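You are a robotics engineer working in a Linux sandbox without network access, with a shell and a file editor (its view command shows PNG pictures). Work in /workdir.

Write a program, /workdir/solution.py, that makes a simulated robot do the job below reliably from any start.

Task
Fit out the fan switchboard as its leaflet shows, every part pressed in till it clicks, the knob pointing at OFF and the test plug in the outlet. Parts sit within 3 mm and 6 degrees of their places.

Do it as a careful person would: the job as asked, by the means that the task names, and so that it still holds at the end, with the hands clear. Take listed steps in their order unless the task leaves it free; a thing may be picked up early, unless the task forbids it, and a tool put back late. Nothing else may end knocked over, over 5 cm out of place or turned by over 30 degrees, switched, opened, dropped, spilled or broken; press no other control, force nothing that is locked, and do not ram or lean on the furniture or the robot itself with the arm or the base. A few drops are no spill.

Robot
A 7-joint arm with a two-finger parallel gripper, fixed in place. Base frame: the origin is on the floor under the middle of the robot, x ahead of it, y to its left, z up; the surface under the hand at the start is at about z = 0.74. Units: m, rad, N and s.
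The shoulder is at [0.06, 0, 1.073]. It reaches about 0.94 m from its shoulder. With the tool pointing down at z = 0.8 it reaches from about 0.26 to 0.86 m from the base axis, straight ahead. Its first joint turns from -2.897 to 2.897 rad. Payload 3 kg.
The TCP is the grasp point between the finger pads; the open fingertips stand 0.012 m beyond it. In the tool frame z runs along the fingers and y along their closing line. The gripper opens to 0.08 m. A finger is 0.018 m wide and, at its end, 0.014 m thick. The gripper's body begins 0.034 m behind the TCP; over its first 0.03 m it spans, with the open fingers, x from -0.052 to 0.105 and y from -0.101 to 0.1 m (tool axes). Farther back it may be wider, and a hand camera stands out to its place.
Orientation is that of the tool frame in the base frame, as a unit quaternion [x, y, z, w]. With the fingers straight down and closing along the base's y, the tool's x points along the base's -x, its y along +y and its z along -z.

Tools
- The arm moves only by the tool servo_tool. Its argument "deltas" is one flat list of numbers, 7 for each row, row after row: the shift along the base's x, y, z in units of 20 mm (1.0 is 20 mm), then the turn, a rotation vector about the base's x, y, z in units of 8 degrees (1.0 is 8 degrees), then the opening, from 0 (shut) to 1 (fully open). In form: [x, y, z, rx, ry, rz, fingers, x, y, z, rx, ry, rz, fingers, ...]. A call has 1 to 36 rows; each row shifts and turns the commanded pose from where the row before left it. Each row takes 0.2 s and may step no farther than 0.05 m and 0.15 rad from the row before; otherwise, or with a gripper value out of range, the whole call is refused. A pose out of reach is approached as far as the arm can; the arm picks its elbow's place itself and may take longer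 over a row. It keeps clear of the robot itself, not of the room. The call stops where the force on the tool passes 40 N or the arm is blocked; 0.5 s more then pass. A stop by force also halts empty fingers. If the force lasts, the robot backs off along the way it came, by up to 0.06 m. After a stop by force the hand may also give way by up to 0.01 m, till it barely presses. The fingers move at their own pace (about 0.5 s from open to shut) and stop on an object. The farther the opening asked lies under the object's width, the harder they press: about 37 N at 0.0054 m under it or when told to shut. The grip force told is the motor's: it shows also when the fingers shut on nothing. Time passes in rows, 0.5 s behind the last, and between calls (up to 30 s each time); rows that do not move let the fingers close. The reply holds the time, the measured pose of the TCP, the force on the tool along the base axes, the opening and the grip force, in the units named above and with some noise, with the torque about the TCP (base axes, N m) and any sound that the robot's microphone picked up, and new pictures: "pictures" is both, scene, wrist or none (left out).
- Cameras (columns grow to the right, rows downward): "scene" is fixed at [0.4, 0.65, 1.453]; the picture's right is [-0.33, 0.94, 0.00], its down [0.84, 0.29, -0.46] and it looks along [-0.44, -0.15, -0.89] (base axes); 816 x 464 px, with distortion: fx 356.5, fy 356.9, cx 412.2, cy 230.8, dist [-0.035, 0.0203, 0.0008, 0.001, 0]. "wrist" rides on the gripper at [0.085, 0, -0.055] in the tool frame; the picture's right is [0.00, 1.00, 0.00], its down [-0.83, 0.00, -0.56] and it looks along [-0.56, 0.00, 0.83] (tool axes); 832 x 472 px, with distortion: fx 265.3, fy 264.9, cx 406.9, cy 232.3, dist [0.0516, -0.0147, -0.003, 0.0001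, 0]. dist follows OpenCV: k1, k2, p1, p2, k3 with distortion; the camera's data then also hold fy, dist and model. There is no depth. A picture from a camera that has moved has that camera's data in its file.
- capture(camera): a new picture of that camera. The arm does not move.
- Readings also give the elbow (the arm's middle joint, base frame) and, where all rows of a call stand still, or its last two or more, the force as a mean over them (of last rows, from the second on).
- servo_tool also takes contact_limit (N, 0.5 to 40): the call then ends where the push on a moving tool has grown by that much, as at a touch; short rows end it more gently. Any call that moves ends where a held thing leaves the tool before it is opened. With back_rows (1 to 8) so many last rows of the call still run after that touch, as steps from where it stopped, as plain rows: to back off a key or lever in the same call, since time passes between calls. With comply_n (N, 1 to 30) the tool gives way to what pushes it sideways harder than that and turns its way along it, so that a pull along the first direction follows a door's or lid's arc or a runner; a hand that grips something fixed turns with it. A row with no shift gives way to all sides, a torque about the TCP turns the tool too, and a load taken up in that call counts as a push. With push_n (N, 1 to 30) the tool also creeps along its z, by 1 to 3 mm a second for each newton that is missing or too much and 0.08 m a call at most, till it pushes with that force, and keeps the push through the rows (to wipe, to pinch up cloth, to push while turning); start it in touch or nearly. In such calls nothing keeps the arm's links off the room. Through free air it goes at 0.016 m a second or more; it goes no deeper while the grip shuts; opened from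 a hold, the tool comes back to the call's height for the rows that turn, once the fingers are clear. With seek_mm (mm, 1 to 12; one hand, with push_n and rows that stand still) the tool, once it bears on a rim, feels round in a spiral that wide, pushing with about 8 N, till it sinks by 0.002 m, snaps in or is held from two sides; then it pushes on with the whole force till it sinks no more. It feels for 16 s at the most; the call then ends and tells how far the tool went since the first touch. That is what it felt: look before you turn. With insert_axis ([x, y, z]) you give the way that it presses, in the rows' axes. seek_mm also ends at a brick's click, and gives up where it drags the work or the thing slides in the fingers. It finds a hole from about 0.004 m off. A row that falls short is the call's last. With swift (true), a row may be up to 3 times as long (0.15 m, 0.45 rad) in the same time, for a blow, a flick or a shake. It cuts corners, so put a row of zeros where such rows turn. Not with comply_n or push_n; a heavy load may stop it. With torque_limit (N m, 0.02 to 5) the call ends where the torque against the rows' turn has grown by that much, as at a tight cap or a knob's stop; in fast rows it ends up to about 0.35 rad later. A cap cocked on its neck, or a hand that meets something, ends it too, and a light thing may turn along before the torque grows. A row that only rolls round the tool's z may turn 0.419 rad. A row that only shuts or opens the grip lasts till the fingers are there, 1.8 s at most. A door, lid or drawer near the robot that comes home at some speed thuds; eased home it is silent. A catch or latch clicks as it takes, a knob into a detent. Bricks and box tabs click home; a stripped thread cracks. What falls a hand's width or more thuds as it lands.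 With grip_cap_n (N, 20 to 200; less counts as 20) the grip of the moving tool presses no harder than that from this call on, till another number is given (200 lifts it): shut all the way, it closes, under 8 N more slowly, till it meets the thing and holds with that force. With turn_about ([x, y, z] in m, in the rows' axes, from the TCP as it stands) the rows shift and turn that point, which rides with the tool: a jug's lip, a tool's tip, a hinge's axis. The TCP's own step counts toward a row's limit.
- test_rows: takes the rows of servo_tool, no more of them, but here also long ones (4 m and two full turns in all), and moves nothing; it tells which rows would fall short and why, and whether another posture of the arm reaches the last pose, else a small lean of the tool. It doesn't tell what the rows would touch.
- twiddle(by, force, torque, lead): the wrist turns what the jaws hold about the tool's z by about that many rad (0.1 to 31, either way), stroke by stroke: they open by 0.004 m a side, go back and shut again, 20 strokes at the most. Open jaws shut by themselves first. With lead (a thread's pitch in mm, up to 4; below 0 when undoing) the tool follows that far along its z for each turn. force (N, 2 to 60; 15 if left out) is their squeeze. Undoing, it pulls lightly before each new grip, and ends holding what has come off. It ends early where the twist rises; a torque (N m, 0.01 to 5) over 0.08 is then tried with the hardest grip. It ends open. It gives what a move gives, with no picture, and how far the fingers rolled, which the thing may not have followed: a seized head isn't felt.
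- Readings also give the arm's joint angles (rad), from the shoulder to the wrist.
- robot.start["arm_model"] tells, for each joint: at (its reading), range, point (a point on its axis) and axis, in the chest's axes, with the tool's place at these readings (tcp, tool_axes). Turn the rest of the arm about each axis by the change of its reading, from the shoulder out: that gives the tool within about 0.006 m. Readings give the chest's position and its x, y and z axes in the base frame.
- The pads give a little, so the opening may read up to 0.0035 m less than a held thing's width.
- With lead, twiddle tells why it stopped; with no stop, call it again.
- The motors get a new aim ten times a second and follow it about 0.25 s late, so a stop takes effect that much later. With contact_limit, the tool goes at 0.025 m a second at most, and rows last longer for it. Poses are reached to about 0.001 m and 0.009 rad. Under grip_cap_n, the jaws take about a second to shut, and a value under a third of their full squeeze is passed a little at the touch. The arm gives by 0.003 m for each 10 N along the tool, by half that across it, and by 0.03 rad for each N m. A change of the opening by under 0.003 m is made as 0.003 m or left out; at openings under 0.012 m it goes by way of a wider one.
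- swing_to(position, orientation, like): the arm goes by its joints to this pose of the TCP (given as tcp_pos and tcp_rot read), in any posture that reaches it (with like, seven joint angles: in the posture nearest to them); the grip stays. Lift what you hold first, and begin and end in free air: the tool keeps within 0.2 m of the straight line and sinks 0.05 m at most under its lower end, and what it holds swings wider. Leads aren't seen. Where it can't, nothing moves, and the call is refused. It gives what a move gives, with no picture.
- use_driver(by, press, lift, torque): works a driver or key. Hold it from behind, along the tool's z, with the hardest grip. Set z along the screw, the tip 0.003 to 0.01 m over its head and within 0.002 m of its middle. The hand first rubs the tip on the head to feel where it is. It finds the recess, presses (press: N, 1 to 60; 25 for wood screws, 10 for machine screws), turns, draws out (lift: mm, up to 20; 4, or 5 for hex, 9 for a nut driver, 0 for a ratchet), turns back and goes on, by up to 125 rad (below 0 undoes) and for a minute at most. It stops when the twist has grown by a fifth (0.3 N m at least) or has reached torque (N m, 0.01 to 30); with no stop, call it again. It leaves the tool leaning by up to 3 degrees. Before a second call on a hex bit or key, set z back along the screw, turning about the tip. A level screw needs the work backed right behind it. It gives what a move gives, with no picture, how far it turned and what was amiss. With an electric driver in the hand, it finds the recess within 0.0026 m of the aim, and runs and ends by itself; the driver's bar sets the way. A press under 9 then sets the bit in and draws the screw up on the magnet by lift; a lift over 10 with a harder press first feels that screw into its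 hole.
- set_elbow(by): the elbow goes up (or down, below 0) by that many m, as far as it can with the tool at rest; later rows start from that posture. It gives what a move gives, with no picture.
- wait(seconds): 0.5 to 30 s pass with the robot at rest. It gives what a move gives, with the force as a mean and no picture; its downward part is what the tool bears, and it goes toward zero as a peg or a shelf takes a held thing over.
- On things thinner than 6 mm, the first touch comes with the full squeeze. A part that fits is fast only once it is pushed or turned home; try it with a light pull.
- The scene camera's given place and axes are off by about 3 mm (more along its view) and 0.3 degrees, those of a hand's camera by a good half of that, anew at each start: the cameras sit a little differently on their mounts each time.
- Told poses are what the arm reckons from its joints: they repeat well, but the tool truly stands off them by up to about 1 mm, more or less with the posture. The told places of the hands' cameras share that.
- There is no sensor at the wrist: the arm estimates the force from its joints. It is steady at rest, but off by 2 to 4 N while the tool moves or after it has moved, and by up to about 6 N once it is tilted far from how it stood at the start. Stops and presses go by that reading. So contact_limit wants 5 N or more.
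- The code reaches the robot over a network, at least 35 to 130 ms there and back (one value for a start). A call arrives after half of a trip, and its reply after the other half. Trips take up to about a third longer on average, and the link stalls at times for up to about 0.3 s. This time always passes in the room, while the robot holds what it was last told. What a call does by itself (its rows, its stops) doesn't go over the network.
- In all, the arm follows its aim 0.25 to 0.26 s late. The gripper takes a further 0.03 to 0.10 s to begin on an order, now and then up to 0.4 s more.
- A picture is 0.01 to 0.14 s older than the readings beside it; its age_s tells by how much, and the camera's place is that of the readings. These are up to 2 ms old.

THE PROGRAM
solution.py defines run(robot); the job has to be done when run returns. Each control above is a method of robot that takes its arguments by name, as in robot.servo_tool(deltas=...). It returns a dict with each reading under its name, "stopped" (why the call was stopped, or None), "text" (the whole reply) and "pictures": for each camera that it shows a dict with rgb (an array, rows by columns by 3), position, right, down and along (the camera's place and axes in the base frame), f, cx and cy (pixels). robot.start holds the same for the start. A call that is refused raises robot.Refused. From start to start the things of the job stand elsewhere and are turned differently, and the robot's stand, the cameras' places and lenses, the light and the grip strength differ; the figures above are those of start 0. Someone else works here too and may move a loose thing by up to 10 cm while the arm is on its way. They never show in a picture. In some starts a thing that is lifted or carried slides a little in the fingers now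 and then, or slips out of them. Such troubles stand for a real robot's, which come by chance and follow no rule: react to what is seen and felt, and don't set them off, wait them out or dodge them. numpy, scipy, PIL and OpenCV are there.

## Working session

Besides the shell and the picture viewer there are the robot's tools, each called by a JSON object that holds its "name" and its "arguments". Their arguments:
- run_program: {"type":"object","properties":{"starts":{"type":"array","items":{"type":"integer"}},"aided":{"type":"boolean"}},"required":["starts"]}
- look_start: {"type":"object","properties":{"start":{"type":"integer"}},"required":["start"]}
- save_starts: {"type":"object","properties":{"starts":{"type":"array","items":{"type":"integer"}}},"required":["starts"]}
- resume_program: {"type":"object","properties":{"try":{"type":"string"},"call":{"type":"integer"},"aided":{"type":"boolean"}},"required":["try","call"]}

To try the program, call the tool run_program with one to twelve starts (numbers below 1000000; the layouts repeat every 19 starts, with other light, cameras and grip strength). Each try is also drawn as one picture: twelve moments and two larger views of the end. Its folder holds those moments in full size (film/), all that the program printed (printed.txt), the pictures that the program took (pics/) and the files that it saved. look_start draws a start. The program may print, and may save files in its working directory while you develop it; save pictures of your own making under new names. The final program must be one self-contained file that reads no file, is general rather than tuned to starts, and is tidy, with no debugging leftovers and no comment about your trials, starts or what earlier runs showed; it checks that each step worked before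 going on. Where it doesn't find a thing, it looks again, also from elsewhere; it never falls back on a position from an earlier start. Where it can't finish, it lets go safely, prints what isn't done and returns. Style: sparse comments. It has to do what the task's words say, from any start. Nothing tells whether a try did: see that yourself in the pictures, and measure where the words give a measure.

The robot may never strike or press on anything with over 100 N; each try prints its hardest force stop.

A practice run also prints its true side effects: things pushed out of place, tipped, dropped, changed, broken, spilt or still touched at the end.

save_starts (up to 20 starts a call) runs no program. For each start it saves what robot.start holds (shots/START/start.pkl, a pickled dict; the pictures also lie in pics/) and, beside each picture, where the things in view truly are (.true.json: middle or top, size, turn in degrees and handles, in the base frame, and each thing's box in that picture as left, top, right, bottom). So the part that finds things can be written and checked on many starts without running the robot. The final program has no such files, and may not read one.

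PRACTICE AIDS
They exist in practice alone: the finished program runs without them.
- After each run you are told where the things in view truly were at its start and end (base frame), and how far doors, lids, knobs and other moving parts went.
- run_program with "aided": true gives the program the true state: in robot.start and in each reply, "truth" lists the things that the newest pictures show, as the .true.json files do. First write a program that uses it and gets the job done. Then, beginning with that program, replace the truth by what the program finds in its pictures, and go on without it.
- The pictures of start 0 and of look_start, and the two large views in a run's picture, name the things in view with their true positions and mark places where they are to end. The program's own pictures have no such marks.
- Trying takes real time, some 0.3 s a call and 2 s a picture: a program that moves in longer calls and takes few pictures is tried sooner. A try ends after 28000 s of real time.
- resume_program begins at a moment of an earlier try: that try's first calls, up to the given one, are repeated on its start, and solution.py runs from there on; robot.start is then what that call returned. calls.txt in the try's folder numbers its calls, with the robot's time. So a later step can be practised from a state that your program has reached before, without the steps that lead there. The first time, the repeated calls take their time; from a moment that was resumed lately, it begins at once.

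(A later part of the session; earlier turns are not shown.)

```bash
cd /workdir && cat src/c_vision.py
```

```text
# ---------------------------------------------------------------- vision

# Ranges of hue in degrees, of strength and of lightness beside the mat, for each colour.
COLOURS = {MAT: ((112, 190), (0.12, 0.5), (-1.1, 9)),
           BLACK: ((-999, 999), (-1, 0.25), (-9, -0.35)),
           GREY: ((-999, 999), (-1, 0.15), (-0.85, 0.45)),
           WHITE: ((-999, 999), (-1, 0.15), (-0.1, 9)),
           RED: ((-20, 22), (0.18, 9), (-9, 9)),
           ORANGE: ((18, 65), (0.25, 9), (-9, 9)),
           YELLOW: ((50, 102), (0.1, 0.8), (-1.2, 9))}
CHANCE = np.random.default_rng(0)


def between(values, limits, softness):
    low, high = limits
    return np.clip(np.minimum(values - low, high - values) / softness + 0.5, 0, 1)


def round_brush(radius):
    return cv2.getStructuringElement(cv2.MORPH_ELLIPSE, (2 * radius + 1,) * 2)


def sample(image, pixels, method=cv2.INTER_LINEAR):
    pixels = pixels.astype(np.float32)
    return cv2.remap(image, pixels[..., 0], pixels[..., 1], method, borderMode=cv2.BORDER_REPLICATE)


class View:
    """A picture of the hand's camera with the distortion taken out."""

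    def __init__(self, picture, tool, opening, mount):
        self.told = pose(picture["position"], Rotation.from_matrix(
            np.column_stack([picture[k] for k in ("right", "down", "along")])).as_rotvec())
        self.tool, self.mount = tool, mount
        self.lens = np.array([[picture["f"], 0, picture["cx"]],
                              [0, picture.get("fy", picture["f"]), picture["cy"]], [0, 0, 1]])
        rgb = np.asarray(picture["rgb"], np.float32)
        self.size = np.array(rgb.shape[1::-1])
        source = np.dstack(cv2.initUndistortRectifyMap(
            self.lens, np.array(picture.get("dist", [0.0] * 5)), None, self.lens,
            tuple(self.size), cv2.CV_32FC1))
        self.rgb = sample(rgb, source, cv2.INTER_CUBIC).clip(0, 255)
        self.tones = cv2.GaussianBlur(100 * np.log(self.rgb + 40), (0, 0), 0.5)
        self.inside = ((source > 3) & (source < self.size - 4)).all(-1)
        self.inside[-32:] = False
        self.fingers = [apply(tool, block) for block in finger_blocks(opening)]

    @property
    def camera(self):
        return self.told @ self.mount

    @property
    def eye(self):
        return self.camera[:3, 3]

    def pixels(self, seen):
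        return (seen / np.maximum(seen[..., 2:], 1e-3)) @ self.lens[:2].T

    def project(self, points):
        return self.pixels(apply(inv(self.camera), points))

    def cover(self, blocks, margin):
        mask = np.zeros(self.inside.shape, np.uint8)
        for block in blocks:
            outline = self.project(block).clip(-2000, 3000).round().astype(np.int32)
            cv2.fillConvexPoly(mask, cv2.convexHull(outline), 1)
        return cv2.dilate(mask, np.ones((2 * margin + 1,) * 2)) > 0

    @cached_property
    def usable(self):
        usable = self.inside & ~self.cover(self.fingers, 3 if self.mount[:3, 3].any() else 8)
        usable[[0, -1]] = usable[:, [0, -1]] = False
        return usable

    @cached_property
    def colours(self):
        """How well each pixel suits each colour. The green mat sets the white balance."""
        red, green, blue = cv2.split(np.log(cv2.GaussianBlur(self.rgb, (0, 0), 0.8) + 6))
        tints = np.dstack([red - green, blue - green, (red + green + blue) / 3])
        some = tints[self.usable][::11]
        greenness = np.minimum(-some[:, 0], 0.05 - some[:, 1])
        mat = np.median(some[greenness >= np.percentile(greenness, 94)], 0)
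        for _ in range(3):
            mat = np.median(some[norm(some[:, :2] - mat[:2], axis=1) < 0.08], 0)
        warm, cool, lightness = cv2.split(tints - mat - np.float32([0.21, 0.13, 0]))
        hue = (np.arctan2(-cool, warm) / DEG + 90) % 360 - 90
        strength = np.hypot(warm, cool)
        shares = np.dstack([between(hue, hues, 14) * between(strength, strengths, 0.08)
                            * between(lightness, lights, 0.6)
                            for hues, strengths, lights in COLOURS.values()])
        shares[..., 1:] -= shares[..., :1]
        return shares * self.usable[..., None]

    def cells(self, pixels):
        cells = (pixels + 0.5).clip(0, self.size - 1).astype(int)
        return cells[..., 1], cells[..., 0]

    def shows(self, points):
        return self.usable[self.cells(self.project(points))]

    def nearest_edges(self, pixels, across, reach):
        """How far across each point the best edge lies, and how sure it is."""
        steps = np.arange(-reach - 1, reach + 1.01, 0.25)
        line = pixels[:, None] + steps[:, None] * across[:, None]
        along = (across[:, ::-1] * [-1.3, 1.3])[:, None]
        profile = sum(sample(self.tones, line + k * along, cv2.INTER_CUBIC) for k in (-1, 0, 1)) / 3
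        slope = norm(profile[:, 4:] - profile[:, :-4], axis=2)
        before, here, after, steps = slope[:, :-2], slope[:, 1:-1], slope[:, 2:], steps[3:-3]
        merit = ((here >= before) & (here > after)) * np.sqrt(here) * np.exp(
            -0.5 * (steps / (0.6 * reach)) ** 2)
        best = np.arange(len(merit)), merit.argmax(1)
        bend = np.minimum((before - 2 * here + after)[best], -1e-6)
        offset = steps[best[1]] + 0.25 * np.clip((before - after)[best] / bend / 2, -0.5, 0.5)
        return offset, (merit[best] > 0) * np.clip((here[best] - 2) / 10, 0, 1)


def visible_edges(shape, place, view, others):
    points, along, first, second = shape.edges
    eye = apply(inv(place), view.eye)
    sight = unit(eye - points)
    facing, other_facing = (sight * first).sum(1), (sight * second).sum(1)
    rounded = ((first * second).sum(1) > 0.8) & (along[:, 2] != 0)
    seen = np.where(rounded, facing * other_facing < 0, np.maximum(facing, other_facing) > 0)
    seen &= view.shows(apply(place, points))
    for thing, where in [(shape, place), *others]:
        seen[seen] = ~thing.hides(apply(inv(where) @ place, points[seen]),
                                  apply(inv(where), view.eye))
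    return points[seen], along[seen]


def match_edges(shape, views, model, spread, others=(), reaches=(4, 3, 2, 1.5, 1.2)):
    """Finds the amounts for which model(amounts), a place and a camera mount, fits the edges.

    Also tells what share of the edges in view were found."""
    amounts, agreement = np.zeros(len(spread)), 0.0
    for reach in reaches:
        probes = np.vstack([0 * spread, np.diag(spread) / 100])
        placings = [model(amounts + probe) for probe in probes]
        misses, slopes, weights = [], [], []
        for view in views:
            points, along = visible_edges(shape, placings[0][0], view, others)
            if not len(points):
                continue
            frames = [inv(view.told @ mount) @ place for place, mount in placings]
            pixels = np.array([view.pixels(apply(frame, points)) for frame in frames])
            along = unit(view.pixels(apply(frames[0], points + along * 1e-4)) - pixels[0])
            across = along[:, ::-1] * [-1, 1]
            miss, weight = view.nearest_edges(pixels[0], across, reach)
            misses.append(miss)
            weights.append(weight)
            slopes.append(100 * ((pixels[1:] - pixels[0]) * across).sum(2).T)
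        if sum(map(len, misses)) < 15:
            return amounts, 0.0
        miss, slope, sure = map(np.concatenate, (misses, slopes, weights))
        step = np.zeros(len(spread))
        for _ in range(5):
            weighted = slope.T * sure / (1 + ((miss - slope @ step) / (0.3 * reach)) ** 2)
            step = np.linalg.solve(weighted @ slope + np.eye(len(step)),
                                   weighted @ miss - amounts / spread)
        amounts = amounts + step * spread
        agreement = np.mean((sure > 0.2) & (np.abs(miss - slope @ step) < 0.6))
    return amounts, agreement


def leeway(shift, turn):
    return np.r_[np.broadcast_to(shift, 3) * MM, np.broadcast_to(turn, 3) * DEG]


def displaced(place, amounts, about):
    return about @ pose(amounts[..., :3], amounts[..., 3:]) @ inv(about) @ place


def fit(shape, place, views, spread, others=(), tool=None, **options):
    """The place, within about that spread, at which the shape's edges fit the views.

    The spread is along the base's axes, or along those of the tool that holds the shape."""
    about = pose(apply(place, shape.middle)) if tool is None else tool
    amounts, agreement = match_edges(
        shape, views, lambda a: (displaced(place, a, about), views[0].mount), spread, others,
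        **options)
    return displaced(place, amounts, about), agreement


def seen_at(shape, places, points, view):
    """For each place: the line of sight in the shape's frame, and the pixels of its points."""
    frames = (inv(view.camera) @ places)[:, :3]
    sight = np.einsum("ni,nij->nj", unit(frames @ np.r_[shape.middle, 1]), frames[..., :3])
    image = np.float32(view.lens @ frames) @ np.float32(np.c_[points, np.ones(len(points))].T)
    return sight, (image[:, :2] / np.maximum(image[:, 2:], 1e-3)).transpose(0, 2, 1)


def colour_match(shape, places, views, every=1):
    """For each place: how much of the shape's skin shows its colour, and how much is in view."""
    points, normals, colours = (part[::every] for part in shape.skin)
    match, area = np.zeros((2, len(places)))
    for view in views:
        sight, pixels = seen_at(shape, places, points, view)
        facing, cells = np.maximum(-sight @ normals.T, 0), view.cells(pixels)
        match += (facing * view.colours[(*cells, colours)]).sum(1)
        area += (facing * view.usable[cells]).sum(1)
    return match, area


def by_colour(shape, views, every=1):
    return lambda places: colour_match(shape, places, views, every)[0]


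def strange_edges(view, things):
    """The edges that those things don't account for, as complex numbers of twice their angle."""
    grey = cv2.GaussianBlur(view.tones.mean(2), (0, 0), 0.6)
    along = 1j * cv2.Sobel(grey, -1, 1, 0) - cv2.Sobel(grey, -1, 0, 1)
    known = np.zeros(grey.shape, np.uint8)
    for shape, place in things:
        known[view.cells(view.project(apply(place, visible_edges(shape, place, view, ())[0])))] = 1
    strange = view.usable & (cv2.dilate(known, round_brush(2)) == 0)
    return gaussian_filter(strange * along ** 2 / (np.abs(along) ** 2 + 200), 2)


def by_edges(shape, views, things=()):
    """A measure of how well the shape suits the strange edges. The first thing is the board."""
    points, along, first, second = shape.edges[:, ::3]
    sharp = (first * second).sum(1) < 0.8
    pictures = [strange_edges(view, things) for view in views]

    def measure(places):
        match = 0.2 * by_colour(shape, views, 3)(places)
        outside = True
        if things:
            on_board = apply_each(inv(things[0][1]) @ places, points)
            beside = (np.abs(on_board[..., :2]) > BOARD.corners[0, :2]).any(2)
            outside = beside | (on_board[..., 2] > 0)
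        for view, picture in zip(views, pictures):
            sight, pixels = seen_at(shape, places, points, view)
            one, other = sight @ first.T < 0, sight @ second.T < 0
            way = (seen_at(shape, places, points + along * MM, view)[1] - pixels) @ [1, 1j]
            suits = (picture[view.cells(pixels)] * way.conj() / (way + 1e-9)).real
            match += (suits * (outside & np.where(sharp, one | other, one ^ other))).sum(1)
        return match
    return measure


def colour_around(shape, middles, views):
    """How much the shape's main colour goes on outside it."""
    ring = raised(disc(2.3 * shape.radius / MM), 0)
    total, count = 0, 1e-6
    for view in views:
        cells = view.cells(view.pixels(apply(inv(view.camera), middles)[:, None] + ring))
        total = total + view.colours[(*cells, shape.solids[0][3])].clip(0).sum(1)
        count = count + view.usable[cells].sum(1)
    return total / count


def jolted(shape, places, amounts, tool):
    pivots = pose(places[:, :3] @ np.r_[shape.middle, 1])[:, None] if tool is None else tool
    return displaced(places[:, None], amounts, pivots)


def climb(shape, places, measure, spread, tool=None, brood=20):
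    """Moves each place by trial to where the measure is higher."""
    for shrink in 0.72 ** np.arange(6):
        amounts = CHANCE.normal(size=(len(places), brood, 6)) * spread * shrink
        amounts *= CHANCE.random(amounts.shape) < 0.6
        amounts[:, 0] = 0
        trials = jolted(shape, places, amounts, tool)
        best = measure(trials.reshape(-1, 4, 4)).reshape(-1, brood).argmax(1)
        places = trials[np.arange(len(places)), best]
    return places


def best_around(shape, places, measure, spread, tool, count):
    amounts = CHANCE.normal(size=(len(places), 400, 6)) * spread
    places = jolted(shape, np.array(places), amounts, tool).reshape(-1, 4, 4)
    places = climb(shape, places[np.argsort(-measure(places))[:12]], measure, spread / 3, tool)
    return distinct(places[np.argsort(-measure(places))],
                    lambda a, b: shape.apart(a, b) < 1.5 * MM, count)


def read_marks(shape, place, views, others=()):
    """The place turned about its z to suit the marks on its face, and how well they suit."""
    points, on_face, turns, tones = shape.pattern
    marked = apply(place, points.reshape(-1, 3)[on_face])
    likeness, weights = np.zeros(shape.turns), 1e-6
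    for view in views:
        seen = view.shows(marked)
        for thing, where in [(shape, place), *others]:
            seen &= ~thing.hides(apply(inv(where), marked), apply(inv(where), view.eye))
        sight = view.eye - marked.mean(0)
        if seen.mean() > 0.8 and unit(sight) @ place[:3, 2] > 0.25:
            green = sample(view.tones[..., 1], view.project(apply(place, points)))
            green.flat[~on_face] = np.median(green.flat[on_face])
            detail = (green - median_filter(green, 17)).flat[on_face][seen]
            limit = np.percentile(np.abs(detail), 95)
            weight = sight @ place[:3, 2] / norm(sight) ** 3
            expected = unit(tones[:, seen] - tones[:, seen].mean(1, keepdims=True))
            likeness += weight * expected @ unit(detail.clip(-limit, limit))
            weights += weight
    return place @ turns[likeness.argmax()], likeness.max() / weights


def along_pointer(place, view):
    """The knob's place, turned a little so that its y runs along the red pointer."""
    points = raised(filling(box(8, 13, 0, 5), 0.25), KNOB.face[1])
    redness = sample(view.tones, view.project(apply(place, points))[None])[0] @ [1, -1.5, 0.5]
    redness -= np.median(redness)
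    weights = np.clip(redness / (np.percentile(redness, 93) + 1e-6) - 0.4, 1e-9, 0.2)
    (xx, xy), (_, yy) = np.cov(points[:, :2].T, aweights=weights)
    return place @ pose(turn=Z * np.arctan2(-2 * xy, yy - xx) / 2)


def end_dividers(board, views):
    """How clearly a divider shows near each end of the empty board; only the fuse's end has one."""
    across = np.add.outer([-67.5, 67.5], [-3.5, 0, 3.5]).ravel()
    points = apply(board, grid(across, spaced(-15, 15, 2), [0])[:, :, 0] * MM)
    ridges = np.zeros(2)
    for view in views:
        green = sample(view.tones[..., 1], view.project(points)).reshape(2, 3, -1)
        seen = view.shows(points).reshape(2, 3, -1).all(1)
        ridges += ((green[:, 1] - np.maximum(green[:, 0], green[:, 2])) * seen).mean(1)
    return ridges


@dataclass
class Sighting:
    place: np.ndarray
    edges: float
    colour: float
    marks: float

    @property
    def merit(self):
        return self.edges + self.colour + 0.4 * (self.marks - 0.3) * (self.marks != 0)


def settle(shape, place, views, spread, others=(), tool=None):
    """Fits the shape from a nearby place and tells how well it suits."""
    place, _ = fit(shape, place, views, spread, others, tool)
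    marks = 0.0
    if tool is None and shape.face:
        place, marks = read_marks(shape, place, views, others)
    place, edges = fit(shape, place, views, spread / 2, others, tool, reaches=(2, 1.5, 1.2))
    if shape is KNOB and marks > 0.4:
        place = along_pointer(place, views[0])
    match, area = colour_match(shape, place[None], views)
    in_view = sum(view.shows(apply(place, shape.corners)).mean() for view in views)
    colour = max(match[0], 0) / (area[0] + 3) * min(4 * in_view / len(views), 1)
    return Sighting(place, edges, colour, marks)


def track(shape, places, views, likely, possible, others=(), tool=None):
    """Finds the shape again, within the likely spread of the first place if it can.

    A later place has to suit better, and one within the possible spread clearly better."""
    def judged(start, spread, doubt):
        sighting = settle(shape, start, views, spread, others, tool)
        explained = sighting.edges * len(visible_edges(shape, sighting.place, views[0], others)[0])
        sunk = max(TABLE - 3 * MM - apply(sighting.place, shape.corners)[:, 2].min(), 0)
        worth = sighting.merit - 0.4 * sighting.colour + 0.25 * np.log1p(explained)
        return worth - doubt - sunk / (5 * MM), sighting

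    edges, colour = by_edges(shape, views), by_colour(shape, views)
    near = [*places, *best_around(shape, places[:1], edges, likely, tool, 1)]
    options = [judged(start, likely, 0.04 * rank) for rank, start in enumerate(near)]
    best = max(options, key=itemgetter(0))[1]
    for _ in range(3):
        far = [best.place, *best_around(shape, [*places, best.place], edges, possible, tool, 3),
               *climb(shape, np.array([places[0], *[best.place] * 2]), colour, possible, tool)]
        options += [judged(start, possible, 0.15) for start in far]
        best = max(options, key=itemgetter(0))[1]
        if best.edges > 0.7:
            break
    return best


def best_views(views, points, count):
    def worth(view):
        sight = view.eye - points.mean(0)
        return view.shows(points).mean() ** 2 * sight[2] / norm(sight) ** 2
    return sorted(views, key=worth, reverse=True)[:count]


def distinct(items, same, count):
    kept = []
    for item in items:
        if len(kept) < count and not any(same(item, other) for other in kept):
            kept.append(item)
    return kept


def ways_up(shape):
    """The turns that put each side down on which the shape may lie; upright comes first."""
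    sides = pose(turn=np.array([0 * X, X, -X, Y, -Y, 2 * X]) * np.pi / 2)
    sides[3:5] = sides[3:5] @ pose(turn=np.array([-Z, Z]) * shape.taper)
    return sides[:1] if shape.radius > 0.1 else sides


def set_on(shape, turns, spots):
    """Places with those turns at which the shape stands on the spots."""
    places = turns.copy()
    places[:, :3, 3] = spots - turns[:, :3, :3] @ shape.middle * [1, 1, 0]
    places[:, 2, 3] -= (turns[:, 2, :3] @ shape.corners.T).min(1)
    return places


def strewn(shape, spots):
    sides = ways_up(shape)
    turns = pose(turn=Z * CHANCE.uniform(0, 2 * np.pi, (len(spots), 1)))
    return set_on(shape, turns @ sides[CHANCE.integers(-8, len(sides), len(spots)).clip(0)], spots)


def likely_spots(shape, spots, views, count):
    places = strewn(shape, spots)
    picks = np.arange(len(spots))
    for apart, keep in ((0.012, 50), (min(1.3 * shape.radius, 0.05), count)):
        if len(picks) < len(spots):
            places[picks] = climb(shape, places[picks], by_colour(shape, views, 4),
                                  leeway([6, 6, 0], [0, 0, 20]))
        middles = places[:, :3] @ np.r_[shape.middle, 1]
        match, area = colour_match(shape, places[picks], views, every=4)
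        promise = match / (area + area.max() / 5) - colour_around(shape, middles[picks], views)
        order = np.argsort(-promise)[:500]
        picks = distinct(picks[order[promise[order] > promise.max() - 0.45]],
                         lambda i, j: norm(middles[i] - middles[j]) < apart, keep)
        picks = np.array(picks)
    return np.c_[middles[picks, :2], spots[picks, 2]]


def flat_turns(shape):
    turns = pose(turn=Z * np.arange(12)[:, None] * 30 * DEG)
    return (turns[:, None] @ ways_up(shape)).reshape(-1, 4, 4)


def search(shape, spots, views, others=(), tries=4):
    """Looks for the shape on any of the spots, any way up; the best sightings come first."""
    step = leeway([4, 4, 2], [5, 5, 12] if len(ways_up(shape)) > 1 else [0, 0, 12])
    found = []
    for spot in likely_spots(shape, spots, views, tries):
        near = best_views(views, spot + shape.corners - shape.middle * [1, 1, 0], 4)
        starts = set_on(shape, flat_turns(shape), spot)
        starts = climb(shape, starts, by_colour(shape, near, 3), step)
        match = colour_match(shape, starts, near)[0]
        starts = starts[np.argsort(-match - 0.1 * np.abs(match) * (starts[:, 2, 2] > 0.9))[:12]]
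        rough = [fit(shape, start, near[:3], leeway(3, 6), reaches=(6, 4, 2.5, 1.5))
                 for start in starts]
        rough.sort(key=lambda pair: -pair[1] - 0.1 * pair[0][2, 2])
        found += [settle(shape, start, near, leeway(3, 6), others) for start, _ in rough[:3]]
    return sorted(found, key=lambda sighting: -sighting.merit)


def search_by_edges(shape, spots, views, things):
    """Looks for a shape that has fallen on those spots: it may lie aslant, or dark on dark."""
    spots = CHANCE.choice(spots, 30000)
    measure = by_edges(shape, best_views(views, spots[:200], 5), things)
    flat, tilts = strewn(shape, spots), pose(turn=CHANCE.normal(size=spots.shape) * [0.6, 0.6, 0])
    places = np.vstack([flat, set_on(shape, tilts @ flat, spots)])
    match = np.concatenate([measure(some) for some in np.split(places, 40)])
    places = climb(shape, places[np.argsort(-match)[:200]], measure, leeway(3, 10))
    places = distinct(places[np.argsort(-measure(places))],
                      lambda a, b: norm((a - b)[:, 2:] * [0.01, 1]) < 4 * MM, 12)
    return [settle(shape, place, best_views(views, apply(place, shape.corners), 4), leeway(3, 6),
                   things) for place in places if place[2, 2] > 0 or shape is not FRAME]
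```

```bash
cd /workdir && cat src/d_arm.py src/e_parts.py src/f_bench.py
```

```text
# ---------------------------------------------------------------- arm

STIFFNESS = 3000.0
FIRM = 29.0
SHOULDER = np.array([0.06, 0, 1.073])
UPPER_ARM, FOREARM, FOREARM_BEND = 0.327, 0.393, 12 * DEG
HIGH = 1.05


def swing_from_upright(tool):
    axis = np.cross(-Z, tool[..., :3, 2])
    return unit(axis) * lean(tool)[..., None]


def lean(tool):
    return np.arccos(np.clip(-tool[..., 2, 2], -1, 1))


def wrist_places(tools):
    along = tools[:, :3, 2]
    inward = (SHOULDER - tools[:, :3, 3]) * [1, 1, 0]
    inward = unit(inward - along * (inward * along).sum(1, keepdims=True))
    return tools[:, :3, 3] - 0.21 * along + 0.088 * inward


def wrist_bends(tools):
    """How far the hand is bent inward from the forearm, with the elbow up."""
    reach = wrist_places(tools) - SHOULDER
    length = norm(reach, axis=1)
    cosine = (length ** 2 + FOREARM ** 2 - UPPER_ARM ** 2) / (2 * length * FOREARM)
    forearm = np.arccos(-reach[:, 2] / length) - np.arccos(cosine.clip(-1, 1)) - FOREARM_BEND
    return forearm - np.arctan2((tools[:, :2, 2] * unit(reach[:, :2])).sum(1), -tools[:, 2, 2])


def wrist_middle(tool):
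    return np.arctan2(tool[..., 1, 3], tool[..., 0, 3]) + 42 * DEG


def wrist_turn(tool):
    """How far the wrist is turned from the middle of its range."""
    ahead = -(pose(turn=-swing_from_upright(tool)) @ tool)[..., :2, 0]
    heading = np.arctan2(ahead[..., 1], ahead[..., 0])
    return (heading - wrist_middle(tool) + np.pi) % (2 * np.pi) - np.pi


def way_between(start, end, step=0.035, twist=0.14):
    """The heading turns the way that the wrist's range allows, while the lean changes directly."""
    first, last = (wrist_middle(tool) + wrist_turn(tool) for tool in (start, end))
    tilt, last_tilt = swing_from_upright(start), swing_from_upright(end)
    shift, turn = end[:3, 3] - start[:3, 3], turn_between(start, end)
    direct = norm(turn) < 0.1
    angle = norm(turn) if direct else abs(last - first) + norm(last_tilt - tilt)
    count = int(max(1, np.ceil(norm(shift) / step), np.ceil(angle / twist)))
    shares = np.arange(1, count + 1)[:, None] / count
    if direct:
        return nudged(start, shift * shares, turn * shares)
    return (pose(start[:3, 3] + shift * shares, tilt + (last_tilt - tilt) * shares)
            @ pose(turn=Z * (first + (last - first) * shares)) @ DOWN)


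def way_through(stops, **steps):
    """Poses from the first stop to the last; each stop comes twice, so as not to be cut off."""
    way = [stops[0]]
    for stop in stops[1:]:
        if not np.allclose(way[-1], stop, atol=1e-5):
            way += [*way_between(way[-1], stop, **steps), stop]
    return np.array(way[:-1] if len(way) > 1 else way * 2)


class Arm:
    """The arm counts a part as clicked from its click until it is heard to pop out."""

    def __init__(self, robot):
        self.robot = robot
        self.state = robot.start
        self.gap = self.opening
        self.clicked = self.cramped = False

    @property
    def tool(self):
        return pose(self.state["tcp_pos"], Rotation.from_quat(self.state["tcp_rot"]).as_rotvec())

    @property
    def opening(self):
        return self.state["opening"]

    @property
    def push(self):
        return self.state["ft_force"][2]

    def rows(self, way):
        return [float(value) for start, end in zip(way, way[1:]) for value in (
            *(end[:3, 3] - start[:3, 3]) / 0.02, *turn_between(start, end) / (8 * DEG),
            min(self.gap / 0.08, 1))]

    def follow(self, way, **options):
        """Runs through the poses and tells whether nothing stopped it."""
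        for first in range(0, len(way) - 1, 36):
            self.state = self.robot.servo_tool(deltas=self.rows(way[first:first + 37]), **options)
            heard = "".join(line for line in self.state["text"].splitlines()
                            if line.startswith("heard"))
            clicked = self.clicked or "snap" in heard or "click" in heard
            self.clicked = clicked and "pop" not in heard
            if self.state["stopped"]:
                self.cramped |= "blocked" in self.state["stopped"]
                return False
        return True

    def move(self, *stops, step=0.035, **options):
        return self.follow(way_through([self.tool, *stops], step=step), **options)

    def shift(self, by, **options):
        return self.move(nudged(self.tool, by), **options)

    def stay(self, **options):
        return self.follow([self.tool] * 3, **options)

    def push_until_click(self):
        """Pushes down step by step, firmly at most, and eases off again."""
        for _ in range(14):
            if self.clicked or self.push > FIRM or not self.shift(-Z * 2.5 * MM):
                break
        if self.push > 3:
            self.shift(Z * self.push / STIFFNESS)

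    def set_gap(self, gap):
        self.gap = gap
        self.follow([self.tool] * 2)

    def reaches(self, *stops):
        way = [self.tool]
        for stop in stops:
            way += list(way_between(way[-1], stop, step=0.4, twist=0.7))
        return "fall short" not in self.robot.test_rows(deltas=self.rows(way))["text"]

    def is_twisted(self):
        joints = self.state["joint angles"]
        return abs(joints[2]) > 1.5 or abs(joints[4]) > 1.7

    def untwist(self):
        """Rises high over the bench and takes a plain posture there."""
        bearing = np.arctan2(self.tool[1, 3], self.tool[0, 3])
        outward = np.array([np.cos(bearing), np.sin(bearing), 0])
        high = hand_pose(0.45 * outward + Z * HIGH, bearing)
        if self.reaches(at_height(self.tool, HIGH - 0.1), high):
            self.move(at_height(self.tool, HIGH - 0.1), high)
        else:
            raising = pose(SHOULDER, np.cross(outward, Z) * np.arange(0, 0.31, 0.05)[:, None])
            self.follow(raising @ pose(-SHOULDER) @ self.tool)
        self.state = self.robot.swing_to(
            position=high[:3, 3].tolist(), like=[float(bearing), -0.4, 0, 2.4, 0, 1.1, 0],
            orientation=Rotation.from_matrix(high[:3, :3]).as_quat().tolist())
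        self.cramped = False


# ---------------------------------------------------------------- parts

GRIP = np.dtype([("tool", float, (4, 4)), ("point", float, 3), ("width", float), ("give", float),
                 ("gap", float), ("cost", float), ("seats", bool)])


def grips_round(point, heading, width, depths, seats=False, cost=0.0, give=4,
                pitches=range(0, 360, 15)):
    """Grips from all round a closing line, with the tips going those depths beyond the point."""
    point = np.array(point) * MM
    return [(hand_pose(point, (heading + side) * DEG, pitch * DEG) @ pose(Z * (depth - 12) * MM),
             point, width * MM, give * MM, (width + slack) * MM,
             cost + 0.12 * (depths[0] - depth) + 0.05 * (13 - slack), seats and pitch == 0)
            for side, pitch, depth, slack in product((0, 180), pitches, depths, (13, 7))]


def grips_by_corners(size):
    """Shallow grips on any end or corner of a block, for when little of it stands out."""
    grips = []
    for across, angle in product((X, -X, Y, -Y, Z, -Z), np.arange(0, 360, 15) * DEG):
        along = Rotation.from_rotvec(across * angle).apply(np.roll(across, 1))
        point = (Z * size / 2 - np.clip(30 * along, 7 - size / 2, size / 2 - 7)) * MM
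        tool = pose(point - 8 * MM * along)
        tool[:3, :3] = np.c_[np.cross(across, along), across, along]
        width = abs(across @ size) * MM
        grips.append((tool, point, width, 4 * MM, width + 14 * MM, 2.0, False))
    return grips


def makeshift_grips(part):
    """Grips from above at any heading; they may meet two corners, and so turn the part."""
    middle = apply(part.place, part.shape.middle)
    corners, grips = apply(part.place, part.shape.corners) - middle, []
    for heading in range(0, 180, 15):
        width = 2 * np.abs(corners @ pose(turn=Z * heading * DEG)[:3, 1]).max() / MM
        grips += grips_round(middle / MM, heading, width, (3, -4), give=width - 12,
                             pitches=range(-45, 46, 15))
    grips = np.array(grips, GRIP).view(np.recarray)
    grips.tool, grips.point = inv(part.place) @ grips.tool, part.shape.middle
    grips.cost[grips.gap > 0.08] = np.inf
    return grips


def alike(grips, grip):
    return norm(grips.tool[:, :3, :3] - grip.tool[:3, :3], axis=(1, 2)) < 0.01


@dataclass(eq=False)
class Part:
    """The seat is in the board's frame; the part first meets the board a stroke above it.

    It can be pressed at the points (x, y, z, finger gap), rights itself from its tilt and
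    may be left turned by its play."""
    name: str
    shape: Shape
    seat: np.ndarray
    stroke: float
    grips: np.ndarray
    press_points: list
    reversible: bool = False
    tilt: float = 18 * DEG
    play: float = 6 * DEG
    place: np.ndarray = None
    tried_grasps: list = field(default_factory=list)
    offered: bool = False
    presses: int = 0
    surveys: int = 0
    home: bool = False

    def likenesses(self, place):
        return place @ pose(turn=Z * np.pi * np.arange(1 + self.reversible)[:, None])

    def seen_from(self, goal):
        return max(inv(goal) @ self.likenesses(self.place), key=lambda offset: offset[0, 0])

    def misfit(self, goal):
        """The sideways shift, the rise of the highest corner and the turn against that place."""
        offset = self.seen_from(goal)
        moves = apply(offset, self.shape.corners) - self.shape.corners
        return (norm(moves.mean(0)[:2]), moves[:, 2].max(),
                norm(Rotation.from_matrix(offset[:3, :3]).as_rotvec()))


def parts_in_order():
    def part(name, shape, x, z, stroke, grips, press_points, **details):
        return Part(name, shape, pose(np.array([x, 0, z]) * MM), stroke * MM,
                    np.array(grips, GRIP).view(np.recarray), np.array(press_points) * MM, **details)

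    def module_part(name, shape, x):
        width = np.ptp(shape.corners[:, 0]) / MM
        grips = (grips_round((0, 0, 25), 0, 45, (4,), seats=True)
                 + grips_round((0, 0, 25), 0, 45, (-1,), cost=0.6)
                 + grips_round((0, 0, 25), 90, width, (4, -1))
                 + grips_round((0, 0, 8), 0, 40, (4,), cost=0.6, pitches=range(90, 271, 30))
                 + grips_by_corners(np.array([width - 1, 43, 30.5])))
        return part(name, shape, x, -18, 18, grips, [(0, 0, 29, 38)], reversible=width < 30)

    frame_grips = grips_round((104.1, 0, 7), 90, 26.75, (2.5,), seats=True)
    for x, y in product((0, -60, 60), (-35.4, 35.4)):
        frame_grips += grips_round((x, y, 7), 0, 24.15, (2.5,), seats=x == 0, cost=abs(x) / 100)
    knob_grips = [grip for aside in range(-80, 90, 20) for grip in grips_round(
        (0, 0, 10), 90 + aside, 24, (4, 0), seats=True, cost=abs(aside) / 300)]
    plug_grips = (grips_round((0, 0, 30), 0, 40, (9, 3), seats=True)
                  + grips_round((0, -10, 30), 90, 38, (9, 3)))
    for z in (24, 30, 36):
        plug_grips += (grips_round((0, 0, z), 0, 40, (3,), cost=1.0) * (z != 30)
                       + grips_round((0, -7, z), 90, 38, (3,), cost=0.8 + abs(z - 30) / 10))
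    return [module_part("fuse", FUSE, -78.75),
            module_part("lamp", LAMP, -56.25),
            module_part("first switch", SWITCH, -33.75),
            module_part("second switch", SWITCH, 33.75),
            module_part("regulator", REGULATOR, 0),
            module_part("outlet", OUTLET, 67.5),
            part("cover frame", FRAME, 0, 0, 11, frame_grips,
                 [(x, 0, 9, 60) for x in (0, -70, 70)], reversible=True),
            part("knob", KNOB, 0, 11, 10, knob_grips, [(0, 0, 17, 0)], play=3 * DEG),
            part("test plug", PLUG, 67.5, -6, 17, plug_grips, [(0, 0, 43, 0)], tilt=9 * DEG)]


# ---------------------------------------------------------------- the bench

CELL = 2 * MM
CELL_X, CELL_Y = np.arange(-0.42, 0.46, CELL), np.arange(-0.40, 0.46, CELL)
MARGINS = np.float32([-12, -8, -4, 0, 2, 4, 6, 8, 10, 14, 20]) * MM
LEAFLET_SLOPE = 2.0


def cell_of(points):
    return (np.rint((points[..., :2] - [CELL_X[0], CELL_Y[0]]) / CELL).astype(np.int32)
            .clip(0, [len(CELL_X) - 1, len(CELL_Y) - 1]))


def distance_to(cells):
    return cv2.distanceTransform(np.uint8(~cells), cv2.DIST_L2, 5) * CELL


def hand_lumps():
    """Lumps (x, y, z, half size, side on which it moves with the opening) that fill the hand."""
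    finger = [(x, y, 12) for x in (-9, -3, 3, 9) for y in (0, 5, 10, 14)]
    finger += [(x, y, z) for x in (-9, 0, 9) for y, z in ((0, 3), (14, 3), (14, -6), (21, -14),
                                                          (27, -22))]
    body = [(x, y, -40) for x in np.linspace(-46, 46, 8) for y in np.linspace(-95, 95, 15)]
    body += [(x, y, z) for x in (-46, 46) for y in np.linspace(-95, 95, 7) for z in (-60, -85)]
    camera = [(x, y, z) for x in (60, 73, 86, 99) for y in (-24, -8, 8, 24) for z in (-47, -75)]
    moving = [(x * MM, side * y * MM, z * MM, 0, side) for x, y, z in finger for side in (-1, 1)]
    return np.array(moving + [(*np.multiply(point, MM), 8 * MM, 0) for point in body + camera])


HAND = hand_lumps()


class Relief:
    """Heights over the bench, for telling how much room a point has, or how much it lacks."""

    def __init__(self, frame, heights):
        self.to_bench = inv(frame)
        self.widened = np.dstack([(cv2.dilate if margin > 0 else cv2.erode)(
            np.float32(heights), round_brush(round(abs(margin) / CELL))) for margin in MARGINS])

    def room(self, points):
        points = apply(self.to_bench, points)
        cells = cell_of(points)
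        above = np.float32(points[..., 2:]) - self.widened[cells[..., 0], cells[..., 1]]
        return np.minimum(above, MARGINS).max(-1)

    def hand_room(self, tools, gaps):
        fingers = (tools[:, :3, 1] * np.reshape(gaps, (-1, 1)) / 2)[:, None] * HAND[:, 4:]
        room = (self.room(apply_each(tools, HAND[:, :3]) + fingers) - HAND[:, 3]).min(1)
        under_wrist = wrist_places(tools)[:, None] + raised(np.vstack([disc(9), disc(110)]), -65)
        return np.minimum(room, self.room(under_wrist).min(1))


class Bench:
    """Where things are. Its frame lies on the mat under the board, with y away from the robot."""

    def __init__(self, board, parts):
        self.board, self.parts = board, parts
        self.frame = board @ pose(Z * BOARD.corners[:, 2].min(),
                                  Z * np.pi * (board[:3, 1] @ board[:3, 3] < 0))
        self.floor = apply(self.frame, grid(CELL_X, CELL_Y, [0.0])[:, :, 0])
        self.mat = self.bare = np.ones(self.floor.shape[:2], bool)
        self.leaflets, self.clutter = np.zeros((2, *self.mat.shape))

    @property
    def assembly(self):
        shape = BOARD
        for part in self.parts:
            if part.home:
                shape = shape.joined(part.shape, part.seat[:3, 3])
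        return shape

    def seat(self, part):
        return self.board @ part.seat

    def things(self, but=None):
        return [(self.assembly, self.board)] + [
            (part.shape, part.place) for part in self.parts
            if part is not but and not part.home and part.place is not None]

    def heights(self, things):
        heights = np.zeros(self.mat.shape, np.float32)
        blocks = [apply(inv(self.frame) @ place, block) for shape, place in things
                  for block in shape.blocks]
        for block in sorted(blocks, key=lambda block: block[:, 2].max()):
            cv2.fillConvexPoly(heights, cv2.convexHull(cell_of(block)[:, ::-1].copy()),
                               block[:, 2].max())
        return heights

    def reliefs(self, but=None):
        """What is known to be in the way, and that together with what only may be."""
        known = np.maximum(self.heights(self.things(but)), self.leaflets)
        return Relief(self.frame, known), Relief(self.frame, np.maximum(known, self.clutter))

    def outline_mat(self, views):
        green = sum(view.colours[(*view.cells(view.project(self.floor)), MAT)] > 0.5
                    for view in views)
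        green = cv2.morphologyEx(np.uint8(green > 0), cv2.MORPH_OPEN, np.ones((5, 5)))
        self.bare = green > 0
        self.mat = cv2.fillConvexPoly(0 * green, cv2.convexHull(cv2.findNonZero(green)), 1) > 0

    def map_the_rest(self, views):
        """Finds the leaflets and other things by where they hide the mat."""
        things = self.things()
        levels = np.arange(0, 40, 6) * MM
        points = self.floor + Z * levels[:, None, None, None]
        green, strange = np.zeros((2, *points.shape[:-1]), int)
        for view in views:
            cells = view.cells(view.project(points))
            mat = view.colours[..., MAT] > 0.5
            known = view.cover([apply(place, block) for shape, place in things
                                for block in shape.blocks], 3)
            green += mat[cells]
            strange += (view.usable & ~mat & ~known)[cells]
        filled = np.cumprod((green == 0) & (strange >= 2), axis=0).sum(0)
        clutter = cv2.morphologyEx(np.float32(filled * 5.5 * MM), cv2.MORPH_OPEN, np.ones((3, 3)))
        self.clutter = np.where(self.mat, clutter, (0.35 * distance_to(self.mat)).clip(0, 0.04))

        bare = np.uint8((green[0] > strange[0]) | (self.heights(things) > 0))
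        _, patches, sizes, _ = cv2.connectedComponentsWithStats(
            cv2.morphologyEx(bare, cv2.MORPH_OPEN, np.ones((3, 3))))
        bare = patches == 1 + sizes[1:, cv2.CC_STAT_AREA].argmax()
        ends = np.where(bare, CELL_Y, -1).max(1)
        seen = (ends > 0.1) & (bare.sum(1) * CELL > 0.2)
        foot = np.interp(CELL_X, CELL_X[seen], median_filter(ends[seen], 75))
        self.leaflets = (LEAFLET_SLOPE * (CELL_Y - foot[:, None] + 3 * MM)).clip(0, 0.27)
        self.leaflets[:3] = np.maximum(self.leaflets[:3], 0.15)

    def spots(self):
        """Where loose parts may stand: on hidden patches of the mat, on all of it, or anywhere."""
        heights = self.heights(self.things()[:1])
        tops = self.floor + Z * heights[..., None]
        mat = self.mat & (heights < 0.03)
        patches = mat & ~self.bare & (distance_to(self.bare) < 0.03)
        return [tops[::step, ::step][cells[::step, ::step]]
                for cells, step in ((patches, 2), (mat, 3), (distance_to(self.mat) < 0.09, 3))]

    def spots_on_board(self):
        heights = self.heights(self.things()[:1])
        bays = grid(spaced(-80, 80, 2), spaced(-12, 12, 2), [-22, -20, -14, -7]).reshape(-1, 3)
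        return np.vstack([(self.floor + Z * heights[..., None])[heights > 0.03],
                          apply(self.board, bays * MM)])

    def free_spots(self, part, count):
        room = distance_to(self.heights(self.things(part)) + self.leaflets + self.clutter > 0)
        awkward = (0.3 * (abs(norm(self.floor[..., :2], axis=-1) - 0.53) - 0.12).clip(0)
                   + 0.3 * (CELL_Y - 0.08).clip(0)
                   + 0.03 * norm(self.floor - self.frame[:3, 3], axis=-1))
        merit = (room.clip(0, part.shape.radius + 0.03) - awkward)[::2, ::2].ravel()
        spots = self.floor[::2, ::2].reshape(-1, 3)[np.argsort(-merit)[:3000]]
        return distinct(spots, lambda a, b: norm(a - b) < 0.06, count)
```

```bash
cd /workdir && cat src/g_plan.py
```

```text
# ---------------------------------------------------------------- planning

HOVER = 0.045
REGRASP_COST, DEAD_END_COST = 2.5, 100.0


def wrist_costs(tools):
    """A wrist that is bent outward is near its limit and apt to turn over."""
    turn, bend = np.abs(wrist_turn(tools)), wrist_bends(tools)
    costs = ((turn / (170 * DEG)) ** 6 + (lean(tools) / (40 * DEG)) ** 2
             + (0.5 - bend / (12 * DEG)).clip(0) ** 2)
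    in_reach = norm(wrist_places(tools) - SHOULDER, axis=1) < UPPER_ARM + FOREARM - 5 * MM
    return np.where(in_reach & (turn < 170 * DEG) & (bend > -25 * DEG), costs, np.inf)


def grip_costs(reliefs, tools, grips):
    """How awkward each grip is with the tool at those poses."""
    costs = grips.cost + wrist_costs(tools)
    costs[(lean(tools) > 63 * DEG) | (np.abs(tools[:, 2, 1]) > 0.5)] = np.inf
    open_ = np.isfinite(costs)
    room, likely_room = (relief.hand_room(tools[open_], grips.gap[open_]) for relief in reliefs)
    costs[open_] += np.where(room > 1.9 * MM, 5 * np.exp(-room.clip(0) / (2 * MM)), np.inf)
    costs[open_] += (np.minimum(room, 4 * MM) - likely_room).clip(0) / (3 * MM)
    costs[open_] += (-likely_room).clip(0) / MM
    return costs


def levelling(tools):
    return unit(np.cross(Z, tools[..., :3, 1])) * np.arcsin(tools[..., 2:3, 1].clip(-0.3, 0.3))


def taking(place, grips):
    """Tool poses for those grips, more level than the part, which the fingers will square up."""
    tools, points = place @ grips.tool, apply(place, grips.point)
    return pose(points, levelling(tools)) @ pose(-points) @ tools


def setting_down(part, rest, held):
    """Tool poses that leave the part at rest; it is let go tilted where that spares the hand."""
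    tools = nudged(rest @ held, turn=levelling(rest @ held))
    excess = (lean(tools) - 20 * DEG).clip(0, part.tilt)
    tools = nudged(tools, turn=-unit(swing_from_upright(tools)) * excess[:, None])
    lowest = apply_each(tools @ inv(held), part.shape.corners)[..., 2].min(1)
    return nudged(tools, Z * (apply(rest, part.shape.corners)[:, 2].min() - lowest[:, None]))


def resting_places(bench, part, relief):
    turns = pose(-bench.frame[:3, 3]) @ bench.frame @ flat_turns(part.shape)
    rests = np.vstack([set_on(part.shape, turns, spot)
                       for spot in bench.free_spots(part, 216 // len(turns))])
    room = relief.room(apply_each(rests, part.shape.skin[0]) + Z * 0.01).min(1)
    return rests[room > 5 * MM]


def plan_move(bench, arm, part, grips):
    """Chooses a grip, and a rest to set the part down at where it must be taken again first.

    Returns the part's place as it is to be thought of, the grip and the rest, if there is a way."""
    def taking_costs(tools):
        return grip_costs(reliefs, tools, grips) + sum(
            2 * np.exp(-2 * norm((tools - tried) * [1, 1, 1, 40], axis=(1, 2)) ** 2)
            for tried in part.tried_grasps)

    reliefs = bench.reliefs(but=part)
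    places = part.likenesses(part.place)
    grasps = np.array([taking(place, grips) for place in places])
    picking = np.array([taking_costs(tools) for tools in grasps])
    ends = bench.seat(part) @ grips.tool
    seating = np.where(grips.seats, wrist_costs(ends), np.inf)
    rests, ends, onward = [None], [ends], [seating]

    if (picking + seating).min() > REGRASP_COST + 1:
        options = resting_places(bench, part, reliefs[1])
        releases = [setting_down(part, rest, grips.tool) for rest in options]
        leaving = np.array([grip_costs(reliefs, tools, grips) for tools in releases])
        retaking = np.array([taking_costs(taking(rest, grips)) for rest in options])
        still_to_go = np.minimum(seating, DEAD_END_COST)
        for _ in range(5 * bool(len(options))):
            by_rest = REGRASP_COST + leaving + (retaking + still_to_go).min(1, keepdims=True)
            still_to_go = np.minimum(seating, by_rest.min(0))
        if len(options):
            rests, ends, onward = rests + list(options), ends + releases, onward + list(by_rest)

    totals = picking[:, None] + np.array(onward)
    for _ in range(20):
        which, where, how = np.unravel_index(totals.argmin(), totals.shape)
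        if np.isinf(totals.min()):
            break
        grasp, end = grasps[which, how], ends[where][how]
        fetch = nudged(grasp, Z * HOVER), grasp, nudged(grasp, Z * HOVER)
        if arm.reaches(*fetch, nudged(end, Z * HOVER), end):
            return places[which], grips[how], rests[where]
        if arm.reaches(*fetch):
            totals[:, where, alike(grips, grips[how])] = np.inf
        else:
            totals[which, :, alike(grips, grips[how])] = np.inf
            part.tried_grasps.append(grasp)
    return None


def plan_route(bench, start, goal, gap, load):
    """Stops that take the hand, and the points of its load, up, across and down to the goal."""
    relief = bench.reliefs()[1]
    away = bench.frame[:3, 1]
    for lift, limit in sorted(product(np.arange(0, 0.16, 0.012), (0.3, 0.12, 0.06, 0, -0.06)),
                              key=lambda option: option[0] - 0.15 * option[1]):
        first, last = (at_height(end, max(start[2, 3], goal[2, 3]) + lift) for end in (start, goal))
        across = [first, *(nudged(end, -away * max(away @ (end - bench.frame)[:3, 3] - limit, 0))
                           for end in (first, last)), last]
        way = way_through(across, step=0.008, twist=0.05)
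        room = min(relief.hand_room(way, gap).min(), relief.room(apply_each(way, load)).min())
        if room > 9 * MM:
            break
    return [*across, goal]
```

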